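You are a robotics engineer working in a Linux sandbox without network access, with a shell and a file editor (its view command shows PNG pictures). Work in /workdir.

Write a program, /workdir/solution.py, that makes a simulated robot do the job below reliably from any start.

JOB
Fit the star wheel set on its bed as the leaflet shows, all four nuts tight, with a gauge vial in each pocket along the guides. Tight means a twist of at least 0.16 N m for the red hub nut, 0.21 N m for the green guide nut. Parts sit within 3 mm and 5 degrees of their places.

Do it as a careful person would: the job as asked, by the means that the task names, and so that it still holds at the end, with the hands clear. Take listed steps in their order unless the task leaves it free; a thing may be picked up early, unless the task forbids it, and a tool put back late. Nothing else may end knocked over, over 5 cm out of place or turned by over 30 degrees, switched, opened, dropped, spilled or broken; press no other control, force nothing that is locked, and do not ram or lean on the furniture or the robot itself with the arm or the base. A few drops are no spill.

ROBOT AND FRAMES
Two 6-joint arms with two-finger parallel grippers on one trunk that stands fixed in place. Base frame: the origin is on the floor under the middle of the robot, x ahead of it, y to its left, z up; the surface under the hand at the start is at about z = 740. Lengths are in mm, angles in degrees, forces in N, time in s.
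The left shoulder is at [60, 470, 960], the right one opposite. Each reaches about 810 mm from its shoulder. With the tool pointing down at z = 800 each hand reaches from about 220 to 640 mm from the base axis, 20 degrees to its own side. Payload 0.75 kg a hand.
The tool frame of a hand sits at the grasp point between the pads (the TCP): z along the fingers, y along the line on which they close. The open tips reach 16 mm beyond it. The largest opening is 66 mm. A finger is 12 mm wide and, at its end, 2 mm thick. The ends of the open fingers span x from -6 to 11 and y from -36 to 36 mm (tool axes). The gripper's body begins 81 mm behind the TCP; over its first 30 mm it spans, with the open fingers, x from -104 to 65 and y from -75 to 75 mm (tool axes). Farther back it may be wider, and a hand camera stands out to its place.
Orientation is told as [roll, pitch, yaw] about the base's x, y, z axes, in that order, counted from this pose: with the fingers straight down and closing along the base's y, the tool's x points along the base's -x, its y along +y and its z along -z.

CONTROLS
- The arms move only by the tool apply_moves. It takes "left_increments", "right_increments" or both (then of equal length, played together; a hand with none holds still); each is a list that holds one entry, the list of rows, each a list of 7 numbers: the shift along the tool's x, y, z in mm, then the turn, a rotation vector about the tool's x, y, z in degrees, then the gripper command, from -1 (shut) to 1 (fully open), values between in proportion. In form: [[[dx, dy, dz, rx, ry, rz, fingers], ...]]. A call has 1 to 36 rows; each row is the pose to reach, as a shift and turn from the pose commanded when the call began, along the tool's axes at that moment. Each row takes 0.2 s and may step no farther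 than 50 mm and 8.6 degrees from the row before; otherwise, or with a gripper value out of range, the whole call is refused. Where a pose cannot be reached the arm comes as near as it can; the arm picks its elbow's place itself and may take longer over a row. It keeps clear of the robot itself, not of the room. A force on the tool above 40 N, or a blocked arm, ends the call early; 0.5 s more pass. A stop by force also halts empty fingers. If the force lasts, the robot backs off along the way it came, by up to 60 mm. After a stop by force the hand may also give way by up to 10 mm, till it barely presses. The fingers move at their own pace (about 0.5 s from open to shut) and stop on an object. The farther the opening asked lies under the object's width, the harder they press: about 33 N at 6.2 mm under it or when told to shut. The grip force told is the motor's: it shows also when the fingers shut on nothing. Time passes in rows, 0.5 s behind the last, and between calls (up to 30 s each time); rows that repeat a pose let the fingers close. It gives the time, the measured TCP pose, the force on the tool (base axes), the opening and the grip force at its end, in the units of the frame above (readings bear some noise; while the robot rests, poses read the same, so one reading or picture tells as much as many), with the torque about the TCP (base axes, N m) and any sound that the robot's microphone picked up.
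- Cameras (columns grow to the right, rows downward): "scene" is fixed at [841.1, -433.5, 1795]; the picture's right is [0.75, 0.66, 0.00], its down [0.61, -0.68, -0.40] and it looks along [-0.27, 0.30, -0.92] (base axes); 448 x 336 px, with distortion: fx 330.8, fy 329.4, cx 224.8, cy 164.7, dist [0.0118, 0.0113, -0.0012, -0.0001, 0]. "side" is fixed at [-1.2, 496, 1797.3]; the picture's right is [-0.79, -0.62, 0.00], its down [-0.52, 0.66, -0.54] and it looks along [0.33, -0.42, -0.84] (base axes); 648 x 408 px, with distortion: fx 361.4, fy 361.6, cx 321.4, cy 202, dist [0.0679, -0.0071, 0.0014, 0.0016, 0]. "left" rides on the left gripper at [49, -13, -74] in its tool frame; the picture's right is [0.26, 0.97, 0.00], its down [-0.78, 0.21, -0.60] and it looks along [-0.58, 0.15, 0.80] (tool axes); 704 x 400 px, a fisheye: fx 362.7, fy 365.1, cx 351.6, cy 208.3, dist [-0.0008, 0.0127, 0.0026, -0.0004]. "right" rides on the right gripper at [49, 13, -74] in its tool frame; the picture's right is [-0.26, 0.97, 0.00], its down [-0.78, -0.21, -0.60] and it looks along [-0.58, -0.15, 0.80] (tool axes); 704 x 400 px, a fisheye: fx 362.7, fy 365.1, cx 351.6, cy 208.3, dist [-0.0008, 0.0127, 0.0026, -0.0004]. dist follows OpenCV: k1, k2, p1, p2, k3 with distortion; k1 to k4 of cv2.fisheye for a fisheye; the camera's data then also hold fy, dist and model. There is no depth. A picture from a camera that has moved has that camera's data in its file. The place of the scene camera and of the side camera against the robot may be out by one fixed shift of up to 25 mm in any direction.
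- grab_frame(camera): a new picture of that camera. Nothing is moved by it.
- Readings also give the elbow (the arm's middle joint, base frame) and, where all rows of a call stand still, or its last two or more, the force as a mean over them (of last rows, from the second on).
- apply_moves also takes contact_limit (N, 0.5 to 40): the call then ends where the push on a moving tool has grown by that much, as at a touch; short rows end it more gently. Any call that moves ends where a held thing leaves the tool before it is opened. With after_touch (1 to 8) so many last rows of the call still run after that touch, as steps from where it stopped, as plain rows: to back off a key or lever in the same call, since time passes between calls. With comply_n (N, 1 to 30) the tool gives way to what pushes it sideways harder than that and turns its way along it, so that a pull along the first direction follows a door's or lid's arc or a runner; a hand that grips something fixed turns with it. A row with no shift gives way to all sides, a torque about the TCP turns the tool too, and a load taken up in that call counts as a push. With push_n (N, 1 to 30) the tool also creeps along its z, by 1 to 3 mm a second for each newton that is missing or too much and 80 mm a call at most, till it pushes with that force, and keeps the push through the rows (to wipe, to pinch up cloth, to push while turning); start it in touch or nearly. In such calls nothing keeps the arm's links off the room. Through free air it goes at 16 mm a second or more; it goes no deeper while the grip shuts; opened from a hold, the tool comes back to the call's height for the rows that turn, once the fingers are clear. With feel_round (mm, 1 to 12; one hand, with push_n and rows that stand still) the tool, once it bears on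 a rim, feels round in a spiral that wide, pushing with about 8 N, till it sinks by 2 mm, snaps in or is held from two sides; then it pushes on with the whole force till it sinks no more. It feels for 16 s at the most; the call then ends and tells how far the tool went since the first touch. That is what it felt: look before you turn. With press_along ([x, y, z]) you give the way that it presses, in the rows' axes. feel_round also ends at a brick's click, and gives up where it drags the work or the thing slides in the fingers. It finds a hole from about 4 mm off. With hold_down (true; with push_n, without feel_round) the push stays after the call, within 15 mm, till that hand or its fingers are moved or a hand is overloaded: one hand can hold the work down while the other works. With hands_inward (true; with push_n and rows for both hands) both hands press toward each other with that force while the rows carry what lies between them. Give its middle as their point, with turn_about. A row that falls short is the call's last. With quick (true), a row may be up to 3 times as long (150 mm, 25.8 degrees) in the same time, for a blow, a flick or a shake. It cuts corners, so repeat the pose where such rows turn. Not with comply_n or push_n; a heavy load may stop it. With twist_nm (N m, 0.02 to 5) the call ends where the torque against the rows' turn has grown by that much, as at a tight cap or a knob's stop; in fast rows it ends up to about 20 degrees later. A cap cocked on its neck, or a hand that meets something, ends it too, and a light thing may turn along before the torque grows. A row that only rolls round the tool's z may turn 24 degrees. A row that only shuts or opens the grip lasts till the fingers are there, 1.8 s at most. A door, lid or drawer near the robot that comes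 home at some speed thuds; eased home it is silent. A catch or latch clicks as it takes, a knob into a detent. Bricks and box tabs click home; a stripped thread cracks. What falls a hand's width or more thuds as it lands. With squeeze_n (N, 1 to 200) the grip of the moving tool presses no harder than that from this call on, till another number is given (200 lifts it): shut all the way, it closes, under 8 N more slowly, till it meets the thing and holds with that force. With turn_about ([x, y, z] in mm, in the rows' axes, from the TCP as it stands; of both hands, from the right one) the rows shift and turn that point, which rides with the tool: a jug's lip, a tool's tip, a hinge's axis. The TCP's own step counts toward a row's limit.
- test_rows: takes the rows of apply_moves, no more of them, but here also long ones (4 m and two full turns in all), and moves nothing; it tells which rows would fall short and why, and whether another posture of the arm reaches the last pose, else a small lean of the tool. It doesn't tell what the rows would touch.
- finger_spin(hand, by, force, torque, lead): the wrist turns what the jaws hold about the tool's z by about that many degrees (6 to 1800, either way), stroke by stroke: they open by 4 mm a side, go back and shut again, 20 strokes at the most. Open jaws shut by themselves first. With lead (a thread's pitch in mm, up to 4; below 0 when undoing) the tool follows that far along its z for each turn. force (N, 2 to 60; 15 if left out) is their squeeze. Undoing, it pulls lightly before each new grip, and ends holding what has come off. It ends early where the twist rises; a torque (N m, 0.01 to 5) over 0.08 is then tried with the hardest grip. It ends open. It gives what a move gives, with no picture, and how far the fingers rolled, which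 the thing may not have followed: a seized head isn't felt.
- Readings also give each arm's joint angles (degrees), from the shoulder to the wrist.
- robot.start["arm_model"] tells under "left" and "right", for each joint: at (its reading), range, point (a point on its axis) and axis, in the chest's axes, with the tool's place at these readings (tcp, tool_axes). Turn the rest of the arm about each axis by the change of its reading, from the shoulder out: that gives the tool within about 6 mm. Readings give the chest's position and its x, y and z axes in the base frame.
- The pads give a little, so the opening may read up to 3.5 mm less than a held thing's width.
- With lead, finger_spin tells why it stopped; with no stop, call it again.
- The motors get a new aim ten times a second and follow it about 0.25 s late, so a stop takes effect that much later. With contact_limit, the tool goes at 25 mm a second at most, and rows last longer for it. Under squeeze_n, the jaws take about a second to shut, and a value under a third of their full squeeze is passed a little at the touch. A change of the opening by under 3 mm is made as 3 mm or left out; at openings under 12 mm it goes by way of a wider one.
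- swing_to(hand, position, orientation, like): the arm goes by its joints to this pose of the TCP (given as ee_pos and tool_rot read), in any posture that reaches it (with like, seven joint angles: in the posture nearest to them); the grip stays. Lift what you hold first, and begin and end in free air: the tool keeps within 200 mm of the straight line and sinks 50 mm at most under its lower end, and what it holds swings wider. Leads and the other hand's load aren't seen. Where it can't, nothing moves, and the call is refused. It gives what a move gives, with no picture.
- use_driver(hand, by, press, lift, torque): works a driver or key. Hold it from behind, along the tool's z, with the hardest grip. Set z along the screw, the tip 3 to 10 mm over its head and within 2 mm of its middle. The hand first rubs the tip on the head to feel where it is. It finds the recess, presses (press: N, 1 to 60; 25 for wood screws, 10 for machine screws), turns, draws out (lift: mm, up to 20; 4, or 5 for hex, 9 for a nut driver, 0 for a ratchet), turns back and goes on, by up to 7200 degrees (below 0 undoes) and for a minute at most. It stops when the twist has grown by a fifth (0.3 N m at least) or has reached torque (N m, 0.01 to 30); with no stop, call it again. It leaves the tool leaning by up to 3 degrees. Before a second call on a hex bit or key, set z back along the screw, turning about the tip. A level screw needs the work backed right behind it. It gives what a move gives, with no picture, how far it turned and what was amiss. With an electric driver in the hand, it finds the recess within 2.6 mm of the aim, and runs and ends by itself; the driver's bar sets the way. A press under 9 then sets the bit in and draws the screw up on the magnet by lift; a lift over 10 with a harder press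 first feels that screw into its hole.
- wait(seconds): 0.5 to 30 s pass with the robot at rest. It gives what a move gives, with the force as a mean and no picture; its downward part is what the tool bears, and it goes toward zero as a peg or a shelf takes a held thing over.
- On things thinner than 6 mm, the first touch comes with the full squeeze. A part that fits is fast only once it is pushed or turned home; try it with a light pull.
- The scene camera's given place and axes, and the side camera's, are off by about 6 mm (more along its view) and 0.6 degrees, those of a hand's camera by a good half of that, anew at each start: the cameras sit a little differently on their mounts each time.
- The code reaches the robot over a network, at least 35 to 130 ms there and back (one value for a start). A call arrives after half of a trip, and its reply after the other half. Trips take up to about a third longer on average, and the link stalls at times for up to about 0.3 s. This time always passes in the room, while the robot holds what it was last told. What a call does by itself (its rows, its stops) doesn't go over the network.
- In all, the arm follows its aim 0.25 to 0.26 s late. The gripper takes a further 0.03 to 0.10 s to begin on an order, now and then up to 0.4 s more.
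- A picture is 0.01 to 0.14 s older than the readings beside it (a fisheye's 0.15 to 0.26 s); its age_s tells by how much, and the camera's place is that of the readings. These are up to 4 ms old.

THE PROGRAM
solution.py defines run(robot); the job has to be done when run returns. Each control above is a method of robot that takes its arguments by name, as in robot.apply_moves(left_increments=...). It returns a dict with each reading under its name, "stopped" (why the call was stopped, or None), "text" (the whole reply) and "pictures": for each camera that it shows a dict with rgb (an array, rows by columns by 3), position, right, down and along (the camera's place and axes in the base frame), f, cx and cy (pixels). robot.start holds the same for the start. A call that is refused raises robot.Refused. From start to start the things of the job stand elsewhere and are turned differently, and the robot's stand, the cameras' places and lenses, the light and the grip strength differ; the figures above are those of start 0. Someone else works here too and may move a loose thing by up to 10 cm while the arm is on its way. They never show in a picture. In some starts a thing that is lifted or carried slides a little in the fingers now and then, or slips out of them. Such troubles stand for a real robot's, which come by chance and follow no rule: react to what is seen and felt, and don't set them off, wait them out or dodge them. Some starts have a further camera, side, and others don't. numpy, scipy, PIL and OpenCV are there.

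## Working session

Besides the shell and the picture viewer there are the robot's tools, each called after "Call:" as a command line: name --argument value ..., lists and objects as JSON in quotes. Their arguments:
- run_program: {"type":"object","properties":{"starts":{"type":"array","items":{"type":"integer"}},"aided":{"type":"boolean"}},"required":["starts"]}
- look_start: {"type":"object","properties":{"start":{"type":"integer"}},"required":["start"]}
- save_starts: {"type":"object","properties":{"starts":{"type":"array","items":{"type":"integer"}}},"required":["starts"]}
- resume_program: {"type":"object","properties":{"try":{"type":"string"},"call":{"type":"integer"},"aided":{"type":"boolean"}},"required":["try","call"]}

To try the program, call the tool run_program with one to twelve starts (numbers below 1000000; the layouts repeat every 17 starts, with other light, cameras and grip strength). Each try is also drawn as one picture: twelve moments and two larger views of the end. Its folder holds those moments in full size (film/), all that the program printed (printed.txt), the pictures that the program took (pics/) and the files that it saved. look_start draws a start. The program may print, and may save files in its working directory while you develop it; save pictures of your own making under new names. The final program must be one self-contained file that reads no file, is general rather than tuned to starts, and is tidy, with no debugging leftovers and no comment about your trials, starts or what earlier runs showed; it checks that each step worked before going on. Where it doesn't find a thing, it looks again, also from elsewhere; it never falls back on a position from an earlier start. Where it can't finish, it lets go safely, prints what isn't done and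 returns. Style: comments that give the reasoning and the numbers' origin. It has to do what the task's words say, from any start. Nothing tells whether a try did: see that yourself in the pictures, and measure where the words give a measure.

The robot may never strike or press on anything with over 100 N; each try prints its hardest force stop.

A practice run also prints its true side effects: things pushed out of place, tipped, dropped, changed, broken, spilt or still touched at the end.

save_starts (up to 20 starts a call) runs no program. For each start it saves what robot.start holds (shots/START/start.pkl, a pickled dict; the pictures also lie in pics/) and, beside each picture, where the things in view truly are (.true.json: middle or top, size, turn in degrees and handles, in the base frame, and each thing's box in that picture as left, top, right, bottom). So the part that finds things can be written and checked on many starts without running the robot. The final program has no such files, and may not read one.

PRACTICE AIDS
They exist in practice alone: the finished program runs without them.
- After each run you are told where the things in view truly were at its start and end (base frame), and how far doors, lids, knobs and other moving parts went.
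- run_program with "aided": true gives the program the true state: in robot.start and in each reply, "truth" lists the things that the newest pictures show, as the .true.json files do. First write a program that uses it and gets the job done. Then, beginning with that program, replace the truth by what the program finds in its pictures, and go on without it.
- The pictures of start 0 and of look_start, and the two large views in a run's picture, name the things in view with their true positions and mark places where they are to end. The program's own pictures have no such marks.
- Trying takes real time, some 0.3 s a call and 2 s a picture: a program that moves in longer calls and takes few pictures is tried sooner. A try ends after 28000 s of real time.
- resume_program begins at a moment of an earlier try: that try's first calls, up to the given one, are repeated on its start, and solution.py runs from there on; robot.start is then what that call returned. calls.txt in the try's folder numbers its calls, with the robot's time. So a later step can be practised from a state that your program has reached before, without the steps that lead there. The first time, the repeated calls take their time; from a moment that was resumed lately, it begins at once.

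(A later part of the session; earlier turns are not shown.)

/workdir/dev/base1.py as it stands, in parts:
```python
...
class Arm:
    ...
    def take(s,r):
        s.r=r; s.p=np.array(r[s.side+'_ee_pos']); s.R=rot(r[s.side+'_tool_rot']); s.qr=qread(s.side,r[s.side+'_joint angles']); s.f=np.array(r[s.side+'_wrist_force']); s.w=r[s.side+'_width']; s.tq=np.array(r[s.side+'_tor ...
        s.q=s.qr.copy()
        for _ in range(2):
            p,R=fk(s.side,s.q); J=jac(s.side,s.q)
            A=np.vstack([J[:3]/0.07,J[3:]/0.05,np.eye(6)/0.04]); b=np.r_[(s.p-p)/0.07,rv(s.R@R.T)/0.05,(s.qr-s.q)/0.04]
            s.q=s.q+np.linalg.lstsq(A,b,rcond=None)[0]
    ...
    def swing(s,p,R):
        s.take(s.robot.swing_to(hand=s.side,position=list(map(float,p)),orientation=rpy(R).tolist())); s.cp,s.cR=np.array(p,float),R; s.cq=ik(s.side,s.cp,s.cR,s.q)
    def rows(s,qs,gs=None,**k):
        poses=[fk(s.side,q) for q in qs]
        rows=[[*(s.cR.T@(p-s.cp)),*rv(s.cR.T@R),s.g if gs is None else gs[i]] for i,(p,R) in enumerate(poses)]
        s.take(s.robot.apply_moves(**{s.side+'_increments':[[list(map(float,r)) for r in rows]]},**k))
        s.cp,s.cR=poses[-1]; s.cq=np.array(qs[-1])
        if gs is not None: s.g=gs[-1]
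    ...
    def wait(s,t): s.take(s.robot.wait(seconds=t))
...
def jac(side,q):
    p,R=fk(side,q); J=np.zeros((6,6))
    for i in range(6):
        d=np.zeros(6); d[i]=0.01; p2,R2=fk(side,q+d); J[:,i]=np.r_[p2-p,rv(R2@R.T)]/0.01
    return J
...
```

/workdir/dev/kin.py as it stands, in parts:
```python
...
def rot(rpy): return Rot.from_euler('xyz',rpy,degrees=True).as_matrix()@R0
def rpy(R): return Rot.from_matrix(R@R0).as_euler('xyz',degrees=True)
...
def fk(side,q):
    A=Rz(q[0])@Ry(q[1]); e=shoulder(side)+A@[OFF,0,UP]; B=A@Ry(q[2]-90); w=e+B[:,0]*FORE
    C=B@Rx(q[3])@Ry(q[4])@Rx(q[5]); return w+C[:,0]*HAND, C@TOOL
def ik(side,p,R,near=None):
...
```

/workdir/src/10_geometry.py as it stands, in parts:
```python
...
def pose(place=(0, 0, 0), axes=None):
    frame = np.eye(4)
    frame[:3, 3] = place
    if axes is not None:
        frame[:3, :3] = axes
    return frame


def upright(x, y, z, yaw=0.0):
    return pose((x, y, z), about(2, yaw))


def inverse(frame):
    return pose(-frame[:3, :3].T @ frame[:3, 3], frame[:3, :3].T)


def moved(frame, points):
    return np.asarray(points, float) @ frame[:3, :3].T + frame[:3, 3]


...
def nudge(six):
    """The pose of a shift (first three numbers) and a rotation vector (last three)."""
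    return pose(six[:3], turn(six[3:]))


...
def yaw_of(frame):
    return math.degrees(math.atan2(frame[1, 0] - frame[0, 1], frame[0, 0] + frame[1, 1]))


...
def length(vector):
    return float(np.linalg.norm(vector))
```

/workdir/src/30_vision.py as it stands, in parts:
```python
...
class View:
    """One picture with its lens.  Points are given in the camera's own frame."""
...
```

```bash
cd /workdir; cat > dev/e5.py <<'E'
import sys
def q7(side,q):
    q=np.array(q)*(np.array([-1,1,1,-1,1,-1]) if side=='left' else 1)
    return np.insert(q,2,0).tolist()
def swq(A,q):
    p,R=fk(A.side,q)
    A.take(A.robot.swing_to(hand=A.side,position=p.tolist(),orientation=rpy(R).tolist(),like=q7(A.side,q))); A.cp,A.cR,A.cq=p,R,q
def run(robot):
    sys.stdout=open('out.txt','w')
    L,R=Arm(robot,'left'),Arm(robot,'right')
    R.swing([350,-400,1000],rot([0,0,0]))
    def say(m): print(f"{m:8s} t={L.r['t']:.1f}",L.q-L.cq,L.p-L.cp,L.qr-L.cq)
    for p,lean in (([600,110,900],28),([690,40,880],62)):
        q0=ik('left',np.array(p,float),L.lean(p,lean)); swq(L,q0-[0,6,0,0,0,0]); swq(L,q0); print(q0); say('swing')
        for k in range(3): L.wait(.5); say('wait')
        for k in range(6): L.rows([q0]); say('zero1')
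        for k in range(4): L.rows([q0]*6); say('zero6')
        for k in range(4):
            try: swq(L,q0); say('swing0'); 
            except robot.Refused as e: print(e)
        print(L.r['text'])
        for k in range(1,9): swq(L,q0+[0,.15*k,0,0,0,0]); say('sw sh')
        swq(L,q0-[0,5,0,0,0,0]); swq(L,q0); say('swing')
        for k in range(1,9): L.rows([q0+[0,.15*k,0,0,0,0]]); say('row sh')
        swq(L,q0-[0,5,0,0,0,0]); swq(L,q0); say('swing')
        for k in range(1,9): swq(L,q0+[.06*k,0,0,0,0,0]); say('sw wa')
        swq(L,q0); 
        for k in range(1,9): L.rows([q0+[.06*k,0,0,0,0,0]]); say('row wa')
        L.rows([q0+[0,0,-3,0,0,0]*np.array(1)]); p,Rr=fk('left',L.cq)
        L.take(robot.apply_moves(left_increments=[[[0,0,20*k,0,0,0,1] for k in range(1,3)]] if lean>60 else [[[0,0,0,0,0,0,1]]])); print(L.r['text']); print({k:v for k,v in L.r.items() if k not in('text','pictures')}.keys())
    sys.stdout.close()
E
cat dev/kin.py dev/base1.py dev/e5.py > solution.py
```

```text
(no output)
```

Call:
run_program --starts '[1]'

```text
start 1: the program ran to its end; ended at 107 s after 117 calls; force stops 0; side effects: none; picture: runs/010_start1/film.png
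truly, at the start (base frame, mm): shaft collar middle [330.0, -290.0, 746.0], turned 137.0 degrees; star wheel middle [684.0, -182.0, 751.0], turned -77.0 degrees; curved guide middle [564.0, 340.0, 745.0], turned -103.0 degrees; star wheel middle [659.0, -345.0, 751.0], turned 87.0 degrees; curved guide middle [720.0, 317.0, 745.0], turned -89.0 degrees; post spacer middle [465.0, -166.0, 746.0], turned -22.0 degrees; post spacer middle [396.0, -176.0, 746.0], turned -40.0 degrees; post spacer middle [531.0, -227.0, 746.0], turned -9.0 degrees; gauge vial middle [443.0, 139.0, 771.0], turned -119.0 degrees; gauge vial middle [528.0, -161.0, 771.0], turned -26.0 degrees; gauge vial middle [459.0, -94.0, 771.0], turned 80.0 degrees; gauge vial middle [404.0, -380.0, 771.0], turned -99.0 degrees; red hub nut middle [466.0, 20.0, 753.0], turned 56.0 degrees; green guide nut middle [325.0, 211.0, 753.0], turned -92.0 degrees; green guide nut middle [356.0, -52.0, 753.0], turned -117.0 degrees; green guide nut middle [372.0, 361.0, 753.0], turned 166.0 degrees
truly, at the end (base frame, mm): shaft collar middle [330.0, -290.0, 746.0], turned 137.0 degrees; star wheel middle [684.0, -182.0, 751.0], turned -77.0 degrees; curved guide middle [564.0, 340.0, 745.0], turned -103.0 degrees; star wheel middle [659.0, -345.0, 751.0], turned 87.0 degrees; curved guide middle [720.0, 317.0, 745.0], turned -89.0 degrees; post spacer middle [465.0, -166.0, 746.0], turned -22.0 degrees; post spacer middle [396.0, -176.0, 746.0], turned -40.0 degrees; post spacer middle [531.0, -227.0, 746.0], turned -9.0 degrees; gauge vial middle [443.0, 139.0, 771.0], turned -119.0 degrees; gauge vial middle [528.0, -161.0, 771.0], turned -26.0 degrees; gauge vial middle [459.0, -94.0, 771.0], turned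 80.0 degrees; gauge vial middle [404.0, -380.0, 771.0], turned -99.0 degrees; red hub nut middle [466.0, 20.0, 753.0], turned 56.0 degrees; green guide nut middle [325.0, 211.0, 753.0], turned -92.0 degrees; green guide nut middle [356.0, -52.0, 753.0], turned -117.0 degrees; green guide nut middle [372.0, 361.0, 753.0], turned 166.0 degrees
```

```bash
cd /workdir; cat runs/010_start1/out.txt | cut -c1-92 | grep -v "^right\|^chest"
```

```text
[-33.69  46.59  52.34   0.    53.07  -0.  ]
swing    t=4.1 [-0.1   0.27  0.56 -0.08 -0.01  0.08] [-2.8  0.2 -6.8] [-0.11  0.21  0.56 -0.
wait     t=5.1 [-0.11  0.49  0.45 -0.09  0.13  0.08] [-3.1  0.3 -8.8] [-0.11  0.51  0.46 -0.
wait     t=6.2 [-0.1   0.49  0.45 -0.08  0.1   0.08] [-3.   0.3 -8.8] [-0.11  0.51  0.46 -0.
wait     t=7.3 [-0.1   0.5   0.45 -0.08  0.1   0.08] [-3.   0.3 -8.9] [-0.11  0.51  0.46 -0.
zero1    t=8.1 [-0.1   0.53  0.39 -0.08  0.13  0.08] [-2.9  0.3 -8.9] [-0.11  0.51  0.36 -0.
zero1    t=8.9 [-0.08  0.53  0.39 -0.11  0.12  0.1 ] [-2.8  0.4 -8.9] [-0.11  0.51  0.36 -0.
zero1    t=9.7 [-0.08  0.56  0.35 -0.11  0.19  0.1 ] [-2.8  0.4 -9. ] [-0.11  0.51  0.36 -0.
zero1    t=10.5 [-0.08  0.58  0.33 -0.11  0.2   0.1 ] [-2.8  0.4 -9.1] [-0.11  0.61  0.36 -0
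zero1    t=11.3 [-0.08  0.59  0.32 -0.11  0.19  0.1 ] [-2.7  0.4 -9.1] [-0.11  0.61  0.36 -0
zero1    t=12.1 [-0.08  0.6   0.32 -0.11  0.19  0.1 ] [-2.7  0.4 -9.2] [-0.11  0.61  0.36 -0
zero6    t=13.9 [-0.04  0.64  0.25 -0.12  0.2   0.11] [-2.4  0.6 -9.3] [-0.01  0.61  0.26 -0
zero6    t=15.7 [-0.04  0.65  0.26 -0.11  0.2   0.11] [-2.4  0.7 -9.5] [-0.01  0.61  0.26 -0
zero6    t=17.5 [-0.03  0.69  0.23 -0.11  0.2   0.11] [-2.3  0.7 -9.7] [-0.01  0.71  0.26 -0
zero6    t=19.3 [-0.04  0.72  0.23 -0.11  0.18  0.11] [ -2.3   0.6 -10. ] [-0.01  0.71  0.26
swing0   t=20.1 [-0.04  0.73  0.23 -0.12  0.18  0.08] [ -2.3   0.6 -10.1] [-0.01  0.71  0.26
swing0   t=20.9 [-0.03  0.74  0.23 -0.12  0.2   0.08] [ -2.3   0.7 -10.2] [-0.01  0.71  0.26
swing0   t=21.6 [-0.03  0.74  0.23 -0.12  0.19  0.08] [ -2.3   0.7 -10.3] [-0.01  0.71  0.26
swing0   t=22.4 [-0.03  0.75  0.23 -0.12  0.19  0.08] [ -2.3   0.7 -10.4] [-0.01  0.71  0.26
t: 22.4
left_ee_pos: [597.7, 110.7, 889.6]
left_tool_rot: [-0.1, -26.8, -33.7]
left_wrist_force: [-2.7, 1.4, -0.7]
left_torque: [-0.02, -0.02, -0.02]
left_width: 66.1
left_gripper_force: 0.2
left_joint angles: [33.7, 47.3, 0.0, 52.6, 0.1, 53.3, -0.1]
left_elbow: [277.0, 324.9, 1119.0]
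sw sh    t=23.2 [-0.03  0.62  0.21 -0.12  0.2   0.08] [-2.17  0.61 -8.8 ] [-0.01  0.66  0.26
sw sh    t=24.0 [-0.01  0.46  0.43 -0.11 -0.19  0.09] [-1.63  0.52 -7.8 ] [-0.01  0.51  0.46
sw sh    t=24.8 [-0.02  0.57  0.38 -0.12  0.13  0.09] [-2.49  1.03 -9.2 ] [-0.01  0.56  0.36
sw sh    t=25.6 [-0.01  0.42  0.39 -0.11  0.13  0.09] [-2.35  1.03 -7.61] [-0.01  0.41  0.36
sw sh    t=26.4 [-0.01  0.29  0.58 -0.11 -0.28  0.09] [-1.8   0.63 -6.81] [-0.01  0.26  0.56
sw sh    t=27.2 [-0.02  0.38  0.6  -0.12  0.16  0.08] [-3.25  1.43 -8.51] [-0.01  0.41  0.56
sw sh    t=28.0 [-0.01  0.27  0.57 -0.11 -0.1   0.09] [-2.19  0.93 -6.72] [-0.01  0.26  0.56
sw sh    t=28.8 [ 0.    0.44  0.57 -0.11 -0.09  0.09] [-2.34  1.22 -8.62] [-0.01  0.41  0.56
swing    t=30.6 [ 0.    0.27  0.47  0.11 -0.05  0.11] [-1.5  1.4 -6.2] [-0.01  0.31  0.46  0
row sh   t=31.4 [-0.    0.46  0.46  0.11  0.1   0.11] [-2.07  1.71 -8.5 ] [-0.01  0.46  0.46
row sh   t=32.2 [-0.    0.38  0.44  0.11  0.11  0.11] [-1.93  1.62 -7.4 ] [-0.01  0.41  0.46
row sh   t=33.0 [-0.    0.4   0.58  0.11  0.01  0.11] [-2.19  1.83 -8.5 ] [-0.01  0.36  0.56
row sh   t=33.8 [-0.01  0.34  0.6   0.11  0.15  0.11] [-2.65  2.03 -8.11] [-0.01  0.31  0.56
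row sh   t=34.6 [-0.01  0.21  0.62  0.11 -0.11  0.1 ] [-1.9   1.53 -6.41] [-0.01  0.26  0.66
row sh   t=35.4 [-0.01  0.39  0.59  0.11 -0.05  0.11] [-2.15  1.73 -8.21] [-0.01  0.41  0.56
row sh   t=36.2 [-0.    0.42  0.58  0.12 -0.04  0.11] [-2.19  1.83 -8.52] [-0.01  0.46  0.56
row sh   t=37.0 [-0.01  0.31  0.56  0.11 -0.1   0.11] [-1.84  1.52 -7.02] [-0.01  0.31  0.56
swing    t=38.8 [-0.03  0.21  0.45  0.01 -0.08  0.09] [-1.6  0.7 -5.3] [-0.01  0.21  0.46 -0
sw wa    t=39.6 [-0.07  0.49  0.37  0.01  0.02  0.09] [-2.18  0.53 -8.1 ] [-0.07  0.51  0.36
sw wa    t=40.4 [-0.13  0.5   0.37  0.01  0.03  0.09] [-2.55 -0.03 -8.2 ] [-0.13  0.51  0.36
sw wa    t=41.2 [-0.17  0.51  0.37 -0.    0.03  0.17] [-2.83 -0.4  -8.3 ] [-0.19  0.51  0.36
sw wa    t=42.0 [-0.2   0.53  0.37  0.    0.02 -0.02] [-3.   -0.77 -8.5 ] [-0.25  0.51  0.36
sw wa    t=42.8 [-0.21  0.51  0.42 -0.   -0.02 -0.  ] [-3.08 -0.83 -8.6 ] [-0.21  0.51  0.46
sw wa    t=43.6 [-0.19  0.52  0.41 -0.01 -0.03 -0.01] [-2.95 -0.7  -8.7 ] [-0.17  0.51  0.46
sw wa    t=44.4 [-0.17  0.53  0.45 -0.01 -0.02 -0.01] [-3.02 -0.37 -9.1 ] [-0.13  0.51  0.46
sw wa    t=45.2 [-0.22  0.54  0.49 -0.01 -0.06 -0.01] [-3.4  -0.84 -9.4 ] [-0.19  0.51  0.46
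row wa   t=46.8 [ 0.13  0.58  0.45 -0.08  0.01  0.11] [-1.38  2.43 -9.6 ] [ 0.13  0.61  0.46
row wa   t=47.6 [ 0.06  0.62  0.36 -0.08  0.1   0.11] [-1.75  1.77 -9.6 ] [ 0.07  0.61  0.36
row wa   t=48.4 [ 0.    0.62  0.36 -0.08  0.1   0.11] [-2.13  1.2  -9.6 ] [ 0.01  0.61  0.36
row wa   t=49.2 [-0.06  0.63  0.34 -0.08  0.08  0.11] [-2.4   0.53 -9.6 ] [-0.05  0.61  0.36
row wa   t=50.0 [-0.11  0.65  0.3  -0.13  0.12  0.19] [-2.78 -0.03 -9.6 ] [-0.11  0.61  0.26
row wa   t=50.8 [-0.16  0.68  0.25 -0.13  0.11  0.19] [-2.95 -0.6  -9.6 ] [-0.17  0.71  0.26
row wa   t=51.6 [-0.1   0.7   0.24 -0.21  0.1   0.28] [-2.62 -0.27 -9.7 ] [-0.13  0.71  0.26
row wa   t=52.4 [-0.14  0.72  0.22 -0.17  0.18  0.08] [-3.   -0.54 -9.9 ] [-0.19  0.71  0.26
t: 54.1
left_ee_pos: [606.9, 107.2, 906.3]
left_tool_rot: [0.1, -29.3, -33.6]
left_wrist_force: [-6.6, 4.5, -0.8]
left_mean force: [-6.72, 4.68, -0.89]
left_torque: [-0.04, -0.05, -0.03]
left_width: 66.1
left_gripper_force: 0.0
left_joint angles: [33.6, 47.4, 0.0, 50.1, -0.1, 53.3, 0.0]
left_elbow: [276.8, 326.0, 1118.9]
left joints allow a turn about the tool's z of: [170.0, -170.0]
dict_keys(['stopped', 't', 'left_ee_pos', 'left_tool_rot', 'left_wrist_force', 'left_mean fo
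[-34.32  63.07  40.23   0.    14.7    0.  ]
swing    t=56.5 [ 0.08  0.47  0.76  0.27  0.28 -0.13] [ -2.    3.  -13.3] [ 0.12  0.43  0.77
wait     t=57.6 [ 0.07  0.63  0.6   0.49  0.3  -0.32] [ -1.9   3.  -14.1] [ 0.12  0.63  0.57
wait     t=58.7 [ 0.07  0.64  0.54  0.49  0.31 -0.3 ] [ -1.9   2.9 -13.9] [ 0.12  0.63  0.47
wait     t=59.8 [ 0.06  0.68  0.48  0.49  0.29 -0.3 ] [ -1.8   2.7 -13.8] [ 0.12  0.73  0.47
zero1    t=60.6 [ 0.06  0.68  0.48  0.49  0.29 -0.3 ] [ -1.8   2.7 -13.8] [ 0.12  0.73  0.47
zero1    t=61.4 [ 0.06  0.69  0.48  0.5   0.29 -0.3 ] [ -1.8   2.7 -13.9] [ 0.02  0.73  0.47
zero1    t=62.2 [ 0.05  0.7   0.47  0.49  0.28 -0.31] [ -1.8   2.6 -14. ] [ 0.02  0.73  0.47
zero1    t=63.0 [ 0.05  0.7   0.49  0.49  0.29 -0.31] [ -1.9   2.6 -14.1] [ 0.02  0.73  0.47
zero1    t=63.8 [ 0.05  0.71  0.48  0.49  0.28 -0.31] [ -1.9   2.6 -14.2] [ 0.02  0.73  0.47
zero1    t=64.6 [ 0.04  0.73  0.47  0.49  0.27 -0.31] [ -1.9   2.5 -14.4] [ 0.02  0.73  0.47
zero6    t=66.4 [ 0.03  0.76  0.45  0.59  0.27 -0.41] [ -1.9   2.5 -14.6] [ 0.02  0.83  0.47
zero6    t=68.2 [ 0.04  0.82  0.38  0.59  0.28 -0.41] [ -1.8   2.5 -14.9] [ 0.02  0.83  0.37
zero6    t=70.0 [ 0.03  0.85  0.37  0.59  0.29 -0.41] [ -1.8   2.4 -15.2] [ 0.02  0.83  0.37
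zero6    t=71.8 [ 0.02  0.89  0.4   0.6   0.21 -0.41] [ -1.9   2.3 -15.7] [ 0.02  0.83  0.37
swing0   t=72.6 [ 0.02  0.9   0.39  0.6   0.2  -0.41] [ -1.9   2.2 -15.8] [ 0.02  0.83  0.37
swing0   t=73.4 [ 0.02  0.93  0.37  0.6   0.2  -0.41] [ -1.9   2.2 -15.9] [ 0.02  0.93  0.37
swing0   t=74.2 [ 0.01  0.92  0.38  0.6   0.2  -0.41] [ -2.    2.2 -16. ] [ 0.02  0.93  0.37
swing0   t=75.0 [ 0.01  0.93  0.38  0.6   0.2  -0.41] [ -2.    2.2 -16.1] [ 0.02  0.93  0.37
t: 75.0
left_ee_pos: [688.0, 42.2, 863.9]
left_tool_rot: [0.5, -60.5, -34.6]
left_wrist_force: [-1.7, 1.6, 0.5]
left_torque: [0.0, 0.01, -0.01]
left_width: 66.1
left_gripper_force: 0.0
left_joint angles: [34.3, 64.0, 0.0, 40.6, -0.6, 14.9, 0.4]
left_elbow: [304.1, 303.1, 1037.9]
sw sh    t=75.8 [ 0.01  0.8   0.37  0.7   0.16 -0.51] [ -1.72   2.08 -14.1 ] [ 0.02  0.78  0
sw sh    t=76.6 [ 0.01  0.66  0.38  0.7  -0.02 -0.51] [ -1.35   1.76 -11.81] [ 0.02  0.63  0
sw sh    t=77.4 [ 0.    0.5   0.44  0.97 -0.04 -0.64] [ -1.16   1.83 -10.11] [ 0.02  0.48  0
sw sh    t=78.2 [ 0.    0.45  0.48  0.9  -0.11 -0.61] [-1.17  1.8  -9.52] [ 0.02  0.43  0.47
sw sh    t=79.0 [-0.    0.63  0.41  0.08  0.42 -0.31] [ -2.58   1.77 -12.92] [ 0.02  0.68  0
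sw sh    t=79.8 [ 0.01  0.59  0.39  0.    0.41 -0.3 ] [ -2.38   1.74 -12.23] [ 0.02  0.63  0
sw sh    t=80.5 [ 0.    0.53  0.37 -0.03  0.28 -0.23] [ -2.08   1.4  -10.94] [ 0.02  0.48  0
sw sh    t=81.3 [-0.    0.57  0.39 -0.03  0.1  -0.23] [ -2.08   1.36 -10.94] [ 0.02  0.63  0
swing    t=83.1 [ 0.01  0.54  0.34  0.88  0.26 -0.72] [ -1.3   2.  -10.8] [ 0.02  0.53  0.37
row sh   t=83.9 [ 0.01  0.38  0.43  0.91  0.06 -0.78] [-1.02  1.78 -8.7 ] [ 0.02  0.38  0.47
row sh   t=84.7 [ 0.    0.46  0.46  0.98 -0.04 -0.8 ] [-1.15  1.86 -9.81] [ 0.02  0.43  0.47
row sh   t=85.5 [-0.01  0.69  0.35  1.17  0.46 -0.94] [ -1.86   2.43 -13.41] [ 0.02  0.68  0
row sh   t=86.3 [-0.01  0.56  0.36  1.1   0.46 -0.91] [ -1.77   2.3  -11.72] [ 0.02  0.53  0
row sh   t=87.1 [-0.02  0.6   0.37  1.17  0.39 -0.92] [ -1.88   2.17 -12.12] [ 0.02  0.58  0
row sh   t=87.9 [-0.01  0.62  0.36  1.18  0.07 -0.92] [ -1.38   2.04 -11.33] [ 0.02  0.63  0
row sh   t=88.7 [-0.02  0.71  0.36  0.36  0.08 -0.63] [ -1.98   1.4  -12.64] [ 0.02  0.68  0
row sh   t=89.5 [-0.02  0.59  0.4   0.28  0.12 -0.61] [ -2.08   1.46 -11.34] [ 0.02  0.63  0
swing    t=91.3 [-0.03  0.33  0.36 -1.49  0.27  1.41] [-2.6 -0.3 -8.2] [ 0.02  0.33  0.37 -1
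sw wa    t=92.1 [-0.07  0.45  0.34  0.67  0.18 -0.43] [-1.75  0.74 -9.3 ] [-0.04  0.43  0.37
sw wa    t=92.9 [-0.13  0.47  0.35  0.69  0.18 -0.41] [-2.2   0.18 -9.6 ] [-0.1   0.43  0.37
sw wa    t=93.7 [-0.16  0.5   0.36  0.39  0.18 -0.31] [ -2.75  -0.28 -10.2 ] [-0.16  0.53  0
sw wa    t=94.5 [-0.21  0.51  0.38  0.39  0.2  -0.31] [ -3.2   -0.74 -10.5 ] [-0.22  0.53  0
sw wa    t=95.3 [-0.18  0.55  0.39 -0.01  0.19  0.09] [ -3.24  -0.7  -11.1 ] [-0.18  0.53  0
sw wa    t=96.1 [-0.14  0.54  0.44 -0.33  0.16  0.47] [ -3.09  -0.47 -11.2 ] [-0.14  0.53  0
sw wa    t=96.9 [-0.11  0.54  0.45 -0.61  0.16  0.79] [ -3.04  -0.33 -11.3 ] [-0.1   0.53  0
sw wa    t=97.7 [-0.17  0.76  0.33  0.48  0.45 -0.33] [ -3.38   0.01 -14.2 ] [-0.16  0.73  0
row wa   t=99.5 [ 0.1   0.72  0.43 -0.01  0.36  0.09] [ -1.65   2.74 -14.2 ] [ 0.06  0.73  0
row wa   t=100.3 [ 0.04  0.72  0.47  0.17  0.27 -0.04] [ -2.1    2.18 -14.3 ] [-0.    0.73  
row wa   t=101.1 [-0.02  0.74  0.46  0.01  0.29 -0.1 ] [ -2.55   1.42 -14.4 ] [-0.06  0.73  
row wa   t=101.9 [-0.08  0.79  0.36 -0.21  0.29  0.19] [ -2.9    0.46 -14.4 ] [-0.12  0.73  
row wa   t=102.7 [-0.13  0.8   0.37 -0.5   0.29  0.5 ] [ -3.44  -0.3  -14.5 ] [-0.08  0.73  
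row wa   t=103.5 [-0.11  0.82  0.34 -0.8   0.29  0.9 ] [ -3.39  -0.27 -14.5 ] [-0.14  0.83  
row wa   t=104.3 [-0.12  0.83  0.35  0.08  0.29 -0.11] [ -3.14   0.27 -14.8 ] [-0.1   0.83  
row wa   t=105.1 [-0.18  0.84  0.36  0.28  0.29 -0.23] [ -3.48  -0.19 -15.  ] [-0.16  0.83  
t: 106.7
left_ee_pos: [705.4, 32.2, 885.9]
left_tool_rot: [-0.3, -63.8, -33.9]
left_wrist_force: [-10.2, 5.3, 0.9]
left_torque: [-0.03, -0.1, 0.01]
left_width: 66.1
left_gripper_force: 0.0
left_joint angles: [34.1, 70.2, 0.0, 25.8, 0.3, 20.3, -0.2]
left_elbow: [310.0, 299.9, 1006.1]
left hand out of reach, approached as far as the arm can: row 1 (row 1: joint 2 at its end (
left joints allow a turn about the tool's z of: [170.0, -170.0]
dict_keys(['stopped', 't', 'left_ee_pos', 'left_tool_rot', 'left_wrist_force', 'left_torque'
```

```bash
cd /workdir; grep "out of reach" runs/010_start1/out.txt; python - <<'E'
import pickle
s=pickle.load(open('shots/0/start.pkl','rb'))
for side in ('left','right'):
    m=s['arm_model'][side]
    print(side,{k:v for k,v in m.items() if k!='joints'})
    for j in m.get('joints',[]): print(j)
print(s.keys())
E
```

```text
left hand out of reach, approached as far as the arm can: row 1 (row 1: joint 2 at its end (1 is at the shoulder); short by 7.0 mm and 0.0 degrees)
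dict_keys(['stopped', 't', 'left_ee_pos', 'left_tool_rot', 'left_wrist_force', 'left_torque', 'left_width', 'left_gripper_force', 'left_joint angles', 'left_elbow', 'left hand out of reach, approached as far as the arm can', 'right_ee_pos', 'right_tool_rot', 'right_wrist_force', 'right_torque', 'right_width', 'right_gripper_force', 'right_joint angles', 'right_elbow', "left joints allow a turn about the tool's z of", 'chest position', 'chest axes'])
left {'at': [52.93, 22.0, 0.0, 67.05, 0.05, 91.74, 52.79], 'range': [[-175.0, 175.0], [-104.0, 70.0], [0.0, 0.0], [2.0, 178.0], [-175.0, 175.0], [-105.0, 126.0], [-175.0, 175.0]], 'point': [[60.0, 470.0, -48.1], [60.0, 470.0, 0.0], [60.0, 470.0, 0.0], [161.0, 336.3, 255.9], [281.5, 176.7, 259.2], [341.8, 96.9, 260.8], [340.9, 98.0, 156.1]], 'axis': [[0.0, 0.0, -1.0], [0.7979, 0.6028, 0.0], [0.0, 0.0, 0.0], [0.7979, 0.6028, 0.0], [-0.6027, 0.7978, -0.0166], [0.7979, 0.6027, -0.0009], [0.009, -0.0104, 0.9999]], 'slides': [False, False, False, False, False, False, False], 'tcp': [340.1, 99.0, 61.1], 'tool_axes': [[-1.0, 0.0016, 0.0083], [0.0017, 0.9999, 0.0104], [-0.0082, 0.0104, -0.9999]]}
right {'at': [49.93, 6.08, 0.0, 75.15, -0.02, 99.46, 49.8], 'range': [[-175.0, 175.0], [-104.0, 70.0], [0.0, 0.0], [2.0, 178.0], [-175.0, 175.0], [-105.0, 126.0], [-175.0, 175.0]], 'point': [[60.0, -470.0, -48.0], [60.0, -470.0, 0.0], [60.0, -470.0, 0.0], [118.6, -400.4, 292.0], [245.8, -249.1, 322.5], [309.5, -173.5, 337.7], [308.7, -174.5, 233.0]], 'axis': [[0.0, 0.0, 1.0], [-0.7652, 0.6438, 0.0], [0.0, 0.0, 0.0], [-0.7652, 0.6438, 0.0], [0.6363, 0.7563, 0.1523], [-0.7652, 0.6438, -0.0003], [-0.0076, -0.0095, -0.9999]], 'slides': [False, False, False, False, False, False, False], 'tcp': [308.0, -175.4, 138.0], 'tool_axes': [[-1.0, -0.0013,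 0.0068], [-0.0014, 1.0, -0.0095], [-0.0068, -0.0095, -0.9999]]}
dict_keys(['stopped', 'text', 't', 'left_ee_pos', 'left_tool_rot', 'left_wrist_force', 'left_torque', 'left_width', 'left_gripper_force', 'left_joint angles', 'left_elbow', 'right_ee_pos', 'right_tool_rot', 'right_wrist_force', 'right_torque', 'right_width', 'right_gripper_force', 'right_joint angles', 'right_elbow', 'chest position', 'chest axes', 'pictures', 'arm_model'])
```

```bash
cd /workdir; cat > dev/t6.py <<'E'
exec(open('dev/lib.py').read())
import json
I=np.eye(4)
SH={'star wheel':WHEEL,'curved guide':GUIDE,'gauge vial':VIAL,'red hub nut':RED_NUT,'green guide nut':GREEN_NUT,'post spacer':SPACER,'shaft collar':COLLAR}
def tp(t):
    W=upright(*t['centre'][:2],t['foot_top_z'][0],t['yaw'])
    return W@upright(0,0,0,90)@pose((-42.2,0,0)) if t['name']=='curved guide' else W@upright(0,0,0,30) if 'nut' in t['name'] else W
if __name__=='__main__':
  out={}
  for s in range(17):
    st=pickle.load(open(f'shots/{s}/start.pkl','rb')); row=[]
    for cam in ('scene','side'):
        if cam not in st['pictures']: continue
        v=View(st['pictures'][cam]); T=json.load(open(f'shots/{s}/pics/000_{cam}.true.json'))['things']
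        C=pose((550,0,740)); th=[(SH[t['name']],inverse(C)@tp(t)) for t in T]
        f=fit(v,th,inverse(v.told)@C,[20,20,25,.8,.8,.8],search=16); W=f.pose@inverse(C)
        b=max((fit(v,[(BED,I)],W@upright(x,30,750),[15,15,.1,.01,.01,3],search=14) for x in (575,615)),key=lambda f:f.score); B=inverse(W)@b.pose
        far=moved(B,POSTS[0]); row.append(f"{cam} sh {f.share:.2f} {b.share:.2f} hub {B[0,3]:.0f} {B[1,3]:.0f} yaw {yaw_of(B):.1f} D {length(far[:2]-(60,470)):.0f} DR {length(far[:2]-(60,-470)):.0f}")
        if cam=='scene': out[s]=B
    print(s,' | '.join(row))
  pickle.dump(out,open('dev/beds.pkl','wb'))
E
time python dev/t6.py
```

```text
0 scene sh 0.76 0.79 hub 614 31 yaw -0.1 D 778 DR 814 | side sh 0.67 0.67 hub 616 28 yaw 0.1 D 781 DR 814
1 scene sh 0.77 0.78 hub 614 29 yaw -0.0 D 779 DR 813 | side sh 0.69 0.71 hub 615 30 yaw 0.1 D 779 DR 814
2 scene sh 0.68 0.66 hub 615 30 yaw -0.4 D 779 DR 814 | side sh 0.76 0.74 hub 614 30 yaw 0.1 D 779 DR 814
3 scene sh 0.70 0.79 hub 565 29 yaw 0.1 D 738 DR 775 | side sh 0.81 0.73 hub 564 30 yaw -0.1 D 738 DR 775
4 scene sh 0.80 0.74 hub 613 31 yaw -0.1 D 777 DR 814 | side sh 0.75 0.69 hub 615 30 yaw 0.0 D 779 DR 814
5 scene sh 0.60 0.58 hub 564 31 yaw 0.3 D 737 DR 776 | side sh 0.78 0.74 hub 564 30 yaw -0.0 D 738 DR 775
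6 scene sh 0.69 0.68 hub 615 30 yaw -0.2 D 779 DR 815 | side sh 0.80 0.73 hub 614 30 yaw 0.0 D 778 DR 814
7 scene sh 0.73 0.80 hub 615 31 yaw -0.0 D 779 DR 815 | side sh 0.80 0.74 hub 614 30 yaw 0.0 D 778 DR 814
8 scene sh 0.60 0.45 hub 616 30 yaw 0.0 D 780 DR 815 | side sh 0.70 0.71 hub 615 30 yaw 0.0 D 779 DR 814
9 scene sh 0.63 0.45 hub 619 28 yaw -0.6 D 784 DR 816 | side sh 0.74 0.74 hub 614 28 yaw 0.0 D 779 DR 812
10 scene sh 0.76 0.73 hub 613 31 yaw -0.1 D 777 DR 814 | side sh 0.67 0.77 hub 614 30 yaw 0.0 D 779 DR 814
11 scene sh 0.75 0.77 hub 614 29 yaw 0.1 D 779 DR 813 | side sh 0.79 0.77 hub 615 31 yaw 0.0 D 779 DR 815
12 scene sh 0.60 0.30 hub 616 29 yaw 0.5 D 780 DR 815 | side sh 0.66 0.70 hub 615 28 yaw 0.0 D 780 DR 814
13 scene sh 0.70 0.74 hub 615 28 yaw -0.0 D 781 DR 814 | side sh 0.75 0.75 hub 613 31 yaw 0.0 D 777 DR 814
14 scene sh 0.72 0.76 hub 564 30 yaw 0.0 D 738 DR 775
15 scene sh 0.68 0.63 hub 614 29 yaw 0.3 D 779 DR 814 | side sh 0.80 0.74 hub 614 30 yaw -0.0 D 778 DR 813
16 scene sh 0.72 0.74 hub 615 29 yaw -0.1 D 780 DR 814 | side sh 0.83 0.73 hub 614 30 yaw -0.0 D 778 DR 814
real	0m10.854s
user	0m14.265s
sys	0m0.092s
```

Call:
save_starts --starts '[17,18,35,100]'

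```text
shots/17: start.pkl, pics/000_scene.true.json, pics/000_right.true.json, pics/000_left.true.json, pics/000_side.true.json
shots/18: start.pkl, pics/000_scene.true.json, pics/000_right.true.json, pics/000_left.true.json, pics/000_side.true.json
shots/35: start.pkl, pics/000_scene.true.json, pics/000_right.true.json, pics/000_left.true.json, pics/000_side.true.json
shots/100: start.pkl, pics/000_scene.true.json, pics/000_right.true.json, pics/000_left.true.json, pics/000_side.true.json
```

```bash
cd /workdir; cat > dev/t7.py <<'E'
exec(open('dev/lib.py').read()); exec(open('dev/kin.py').read())
from scipy.optimize import least_squares
MT=pickle.load(open('dev/mounts.pkl','rb')); B=pickle.load(open('dev/bedfits.pkl','rb')); I=np.eye(4)
def FK(side,q): p,R=fk(side,q); return pose(p,R)
def grav(side,q):
    J=jac(side,q); p,R=fk(side,q); c=-110*R[:,2]-12*R[:,0]
    return -np.array([(J[:3,j]+np.cross(np.radians(J[3:,j]),c))[2] for j in range(6)])*57.3/np.array([1,500,300,90,90,90])
for name,use in (('offs',[]),('tool',[0]),('tool+sag',[0,1]),('tool+play',[0,2]),('all',[0,1,2])):
  print(name)
  for (s,side),obs in B.items():
    hub=(564.5 if s==3 else 614.5); M=MT[s,side]; G=[grav(side,o[0]) for o in obs]
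    D=[np.tanh((o[1]-o[0]-[0,-1.65,-.35,0,-.1,0])/[.1,.8,.4,.2,.25,.2]) for o in obs]
    def res(x):
        return np.array([gap(I,inverse(M@inverse(FK(side,q+x[:6]+x[12:18]*g+x[18:24]*d)@nudge(x[6:12]))@upright(hub+x[25],30+x[26],750+x[24],0))@T) for (q,cq,T,sp,i),g,d in zip(obs,G,D)])
    sg=np.r_[[3]*6,np.array([1,1,1,.3,.3,.3])*(1 if 0 in use else 1e-3),[1 if 1 in use else 1e-3]*6,[.3 if 2 in use else 1e-3]*6,1,.7,.7]
    r=least_squares(lambda u:np.r_[u,(res(u*sg)/[.25,.25,.3,.12,.12,.08]).ravel()],np.zeros(27),loss='soft_l1'); x=r.x*sg
    print(s,side[0],len(obs),'rms',np.sqrt((res(x)**2).mean(0)),'off',x[:6],'z',x[24:], ('tool',x[6:12]) if name=='tool' else '',x[12:18] if 1 in use else '',x[18:24] if 2 in use else '')
E
python dev/t7.py | sed 's/array//g'
```

```text
offsTraceback (most recent call last):
  File "/workdir/dev/t7.py", line 11, in <module>
    hub=(564.5 if s==3 else 614.5); M=MT[s,side]; G=[grav(side,o[0]) for o in obs]
                                                     ~~~~^^^^^^^^^^^
  File "/workdir/dev/t7.py", line 6, in grav
    J=jac(side,q); p,R=fk(side,q); c=-110*R[:,2]-12*R[:,0]
      ^^^
NameError: name 'jac' is not defined
```

```bash
cd /workdir; sed -i "1s/.*/exec(open('dev\/lib.py').read()); exec(open('dev\/kin.py').read()); exec(open('dev\/base1.py').read())/" dev/t7.py; python dev/t7.py | sed 's/array//g; s/  */ /g'
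```

```text
offs
1 l 19 rms [0.26 0.49 0.47 0.11 0.23 0.09] off [-0.75 0.4 -0.31 2.43 -1.76 -4.31] z [0.19 6.18 1.41] 
1 r 11 rms [0.34 0.25 0.52 0.11 0.21 0.1 ] off [-0.23 0.06 0.26 0.62 -0.1 -1.44] z [-0.36 -1.57 -0.01] 
2 l 17 rms [0.57 0.45 0.63 0.18 0.34 0.13] off [-0.88 0.46 -0.52 2.63 1.92 3.98] z [ 0.15 -6.08 0.33] 
2 r 15 rms [0.44 1.24 0.96 0.27 0.41 0.13] off [ 0.39 -0.87 0.42 1.04 1.7 3.03] z [ 4.61 -11.01 2.89] 
3 l 18 rms [0.41 0.33 0.43 0.13 0.24 0.07] off [ 1.1 -0.24 -0.16 -2.81 -1.03 -0.42] z [ 3.87 5.11 -0.97] 
3 r 18 rms [0.27 0.24 0.45 0.25 0.15 0.12] off [-0.39 -0.44 -0.19 1.29 1.94 1.41] z [ 5.96 -5.09 0.58] 
tool
1 l 19 rms [0.29 0.37 0.46 0.1 0.17 0.07] off [-0.86 0.23 -0.34 2.38 -1.66 -4.37] z [1.4 4.83 0.01] ('tool', ([ 0.1 , -0.85, 0.4 , -0.13, 0.18, -0.02])) 
1 r 11 rms [0.34 0.24 0.54 0.11 0.19 0.1 ] off [-0.28 0.02 0.28 0.62 -0.17 -1.47] z [-0.15 -0.4 0.08] ('tool', ([-0.72, -0.25, 0.32, -0.01, 0.11, -0.01])) 
2 l 17 rms [0.5 0.38 0.67 0.13 0.25 0.12] off [-0.77 0.32 -0.43 2.61 1.85 4.01] z [-0.31 -5.14 0.57] ('tool', ([-0.3 , 0.21, 1.3 , 0.21, 0.15, 0.02])) 
2 r 15 rms [0.36 0.29 0.61 0.31 0.26 0.1 ] off [-0.26 -0.13 -0.56 0.67 1.74 2.59] z [ 1.51 -2.42 0.12] ('tool', ([-0.79, -1.03, 1.09, -0.65, 0.53, 0.02])) 
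3 l 18 rms [0.26 0.19 0.33 0.1 0.16 0.07] off [ 0.77 -0.06 -0.09 -2.86 -1.12 -0.63] z [ 0.3 2.01 -3.54] ('tool', ([ 1.23, -0.91, 1.42, -0.28, -0.28, -0.01])) 
3 r 18 rms [0.22 0.17 0.47 0.2 0.17 0.09] off [-0.56 -0.1 -0.3 1.23 1.79 1.32] z [ 2.74 -2.58 -0.63] ('tool', ([-0.17, -0.93, 0.71, -0.25, -0.1 , 0.01])) 
tool+sag
1 l 19 rms [0.26 0.38 0.4 0.1 0.16 0.07] off [-0.82 0.69 -0.55 2.37 -1.67 -4.33] z [0.43 5.43 0.01] [-0. -0.29 0.12 0.08 -0.02 -0. ] 
1 r 11 rms [0.32 0.22 0.54 0.11 0.18 0.1 ] off [-0.28 -0.1 0.4 0.62 -0.27 -1.46] z [ 0.02 -0.33 0.17] [ 0. 0.07 -0.11 -0.22 0.18 -0.02] 
2 l 17 rms [0.46 0.37 0.53 0.13 0.26 0.11] off [-0.78 0.84 -0.09 2.62 1.88 4. ] z [-0.6 -4.93 0.39] [ 0. -0.37 -0.39 -0.07 -0.21 0.09] 
2 r 15 rms [0.35 0.32 0.56 0.32 0.25 0.1 ] off [-0.33 0.64 -1.23 0.69 1.72 2.51] z [ 0.47 -1.28 0.27] [ 0. -0.51 0.42 0.07 0.11 0.15] 
3 l 18 rms [0.25 0.19 0.32 0.1 0.16 0.08] off [ 0.77 -0.05 -0.22 -2.88 -1.06 -0.63] z [ 0.74 1.65 -3.22] [ 0. -0.04 0.18 -0.02 -0.19 0.01] 
3 r 18 rms [0.21 0.17 0.41 0.19 0.16 0.1 ] off [-0.6 0.88 -1.01 1.28 1.83 1.26] z [ 1.17 -2.19 -0.37] [ 0. -0.69 0.56 0.04 -0.24 0.23] 
tool+play
1 l 19 rms [0.29 0.37 0.44 0.1 0.17 0.06] off [-0.89 0.17 -0.26 2.37 -1.67 -4.39] z [ 1.49 4.36 -0.1 ] [ 0.01 -0. 0. 0.01 0.04 0.04]
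1 r 11 rms [0.34 0.22 0.47 0.12 0.19 0.09] off [-0.27 -0.03 0.32 0.6 -0.17 -1.46] z [ 0.01 -0.34 -0.04] [-0. 0.01 0.04 -0.01 0.01 0.02]
2 l 17 rms [0.49 0.3 0.61 0.14 0.26 0.11] off [-0.8 0.38 -0.45 2.61 1.84 3.98] z [-0.85 -5.2 0.38] [-0. -0.01 0.01 0.02 -0.04 0.03]
2 r 15 rms [0.32 0.29 0.65 0.3 0.26 0.1 ] off [-0.27 -0.07 -0.64 0.67 1.75 2.57] z [ 1.33 -2.35 0.15] [-0.01 -0.02 -0.04 0.01 -0.02 0.02]
3 l 18 rms [0.28 0.17 0.3 0.11 0.16 0.07] off [ 0.77 -0.07 -0.06 -2.88 -1.13 -0.62] z [ 0.27 1.87 -3.56] [ 0. 0.01 0. -0. 0.01 -0. ]
3 r 18 rms [0.18 0.14 0.47 0.21 0.16 0.09] off [-0.56 -0.13 -0.28 1.2 1.81 1.35] z [ 2.69 -2.54 -0.65] [-0.01 -0. 0.05 -0.06 0.04 -0.03]
all
1 l 19 rms [0.28 0.37 0.4 0.1 0.16 0.06] off [-0.86 0.63 -0.5 2.36 -1.68 -4.35] z [ 0.36 4.89 -0.08] [ 0. -0.3 0.17 0.14 -0.04 -0.01] [ 0.01 -0.01 -0.01 0.02 0.03 0.04]
1 r 11 rms [0.31 0.18 0.46 0.13 0.19 0.09] off [-0.27 0.07 -0.11 0.58 -0.26 -1.44] z [ 0.12 -0.23 0.05] [ 0. -0.11 0.37 -0.24 0.22 0. ] [ 0. 0.01 0.06 -0.03 0.04 0.04]
2 l 17 rms [0.45 0.33 0.54 0.13 0.26 0.1 ] off [-0.8 0.82 0.2 2.62 1.87 3.98] z [-0.65 -5.15 0.26] [-0. -0.35 -0.66 -0.15 -0.27 0.08] [-0.01 -0. -0.02 -0.02 -0.04 0.01]
2 r 15 rms [0.32 0.3 0.61 0.3 0.25 0.1 ] off [-0.33 0.72 -1.57 0.7 1.76 2.49] z [ 0.22 -1.68 0.22] [-0. -0.57 0.74 0.25 0.12 0.11] [-0.02 -0.02 -0.03 0.03 -0. 0.02]
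3 l 18 rms [0.27 0.17 0.29 0.11 0.16 0.08] off [ 0.77 -0.08 -0.09 -2.89 -1.07 -0.62] z [ 0.74 1.53 -3.26] [-0. -0.04 0.09 -0.03 -0.2 0. ] [ 0.01 0.01 0. 0. 0.01 -0. ]
3 r 18 rms [0.18 0.15 0.41 0.2 0.15 0.1 ] off [-0.62 0.95 -1.32 1.26 1.83 1.26] z [ 1.43 -1.9 -0.43] [ 0. -0.77 0.85 -0.01 -0.19 0.33] [-0.01 0.01 0.05 -0.08 0.03 -0.03]
```

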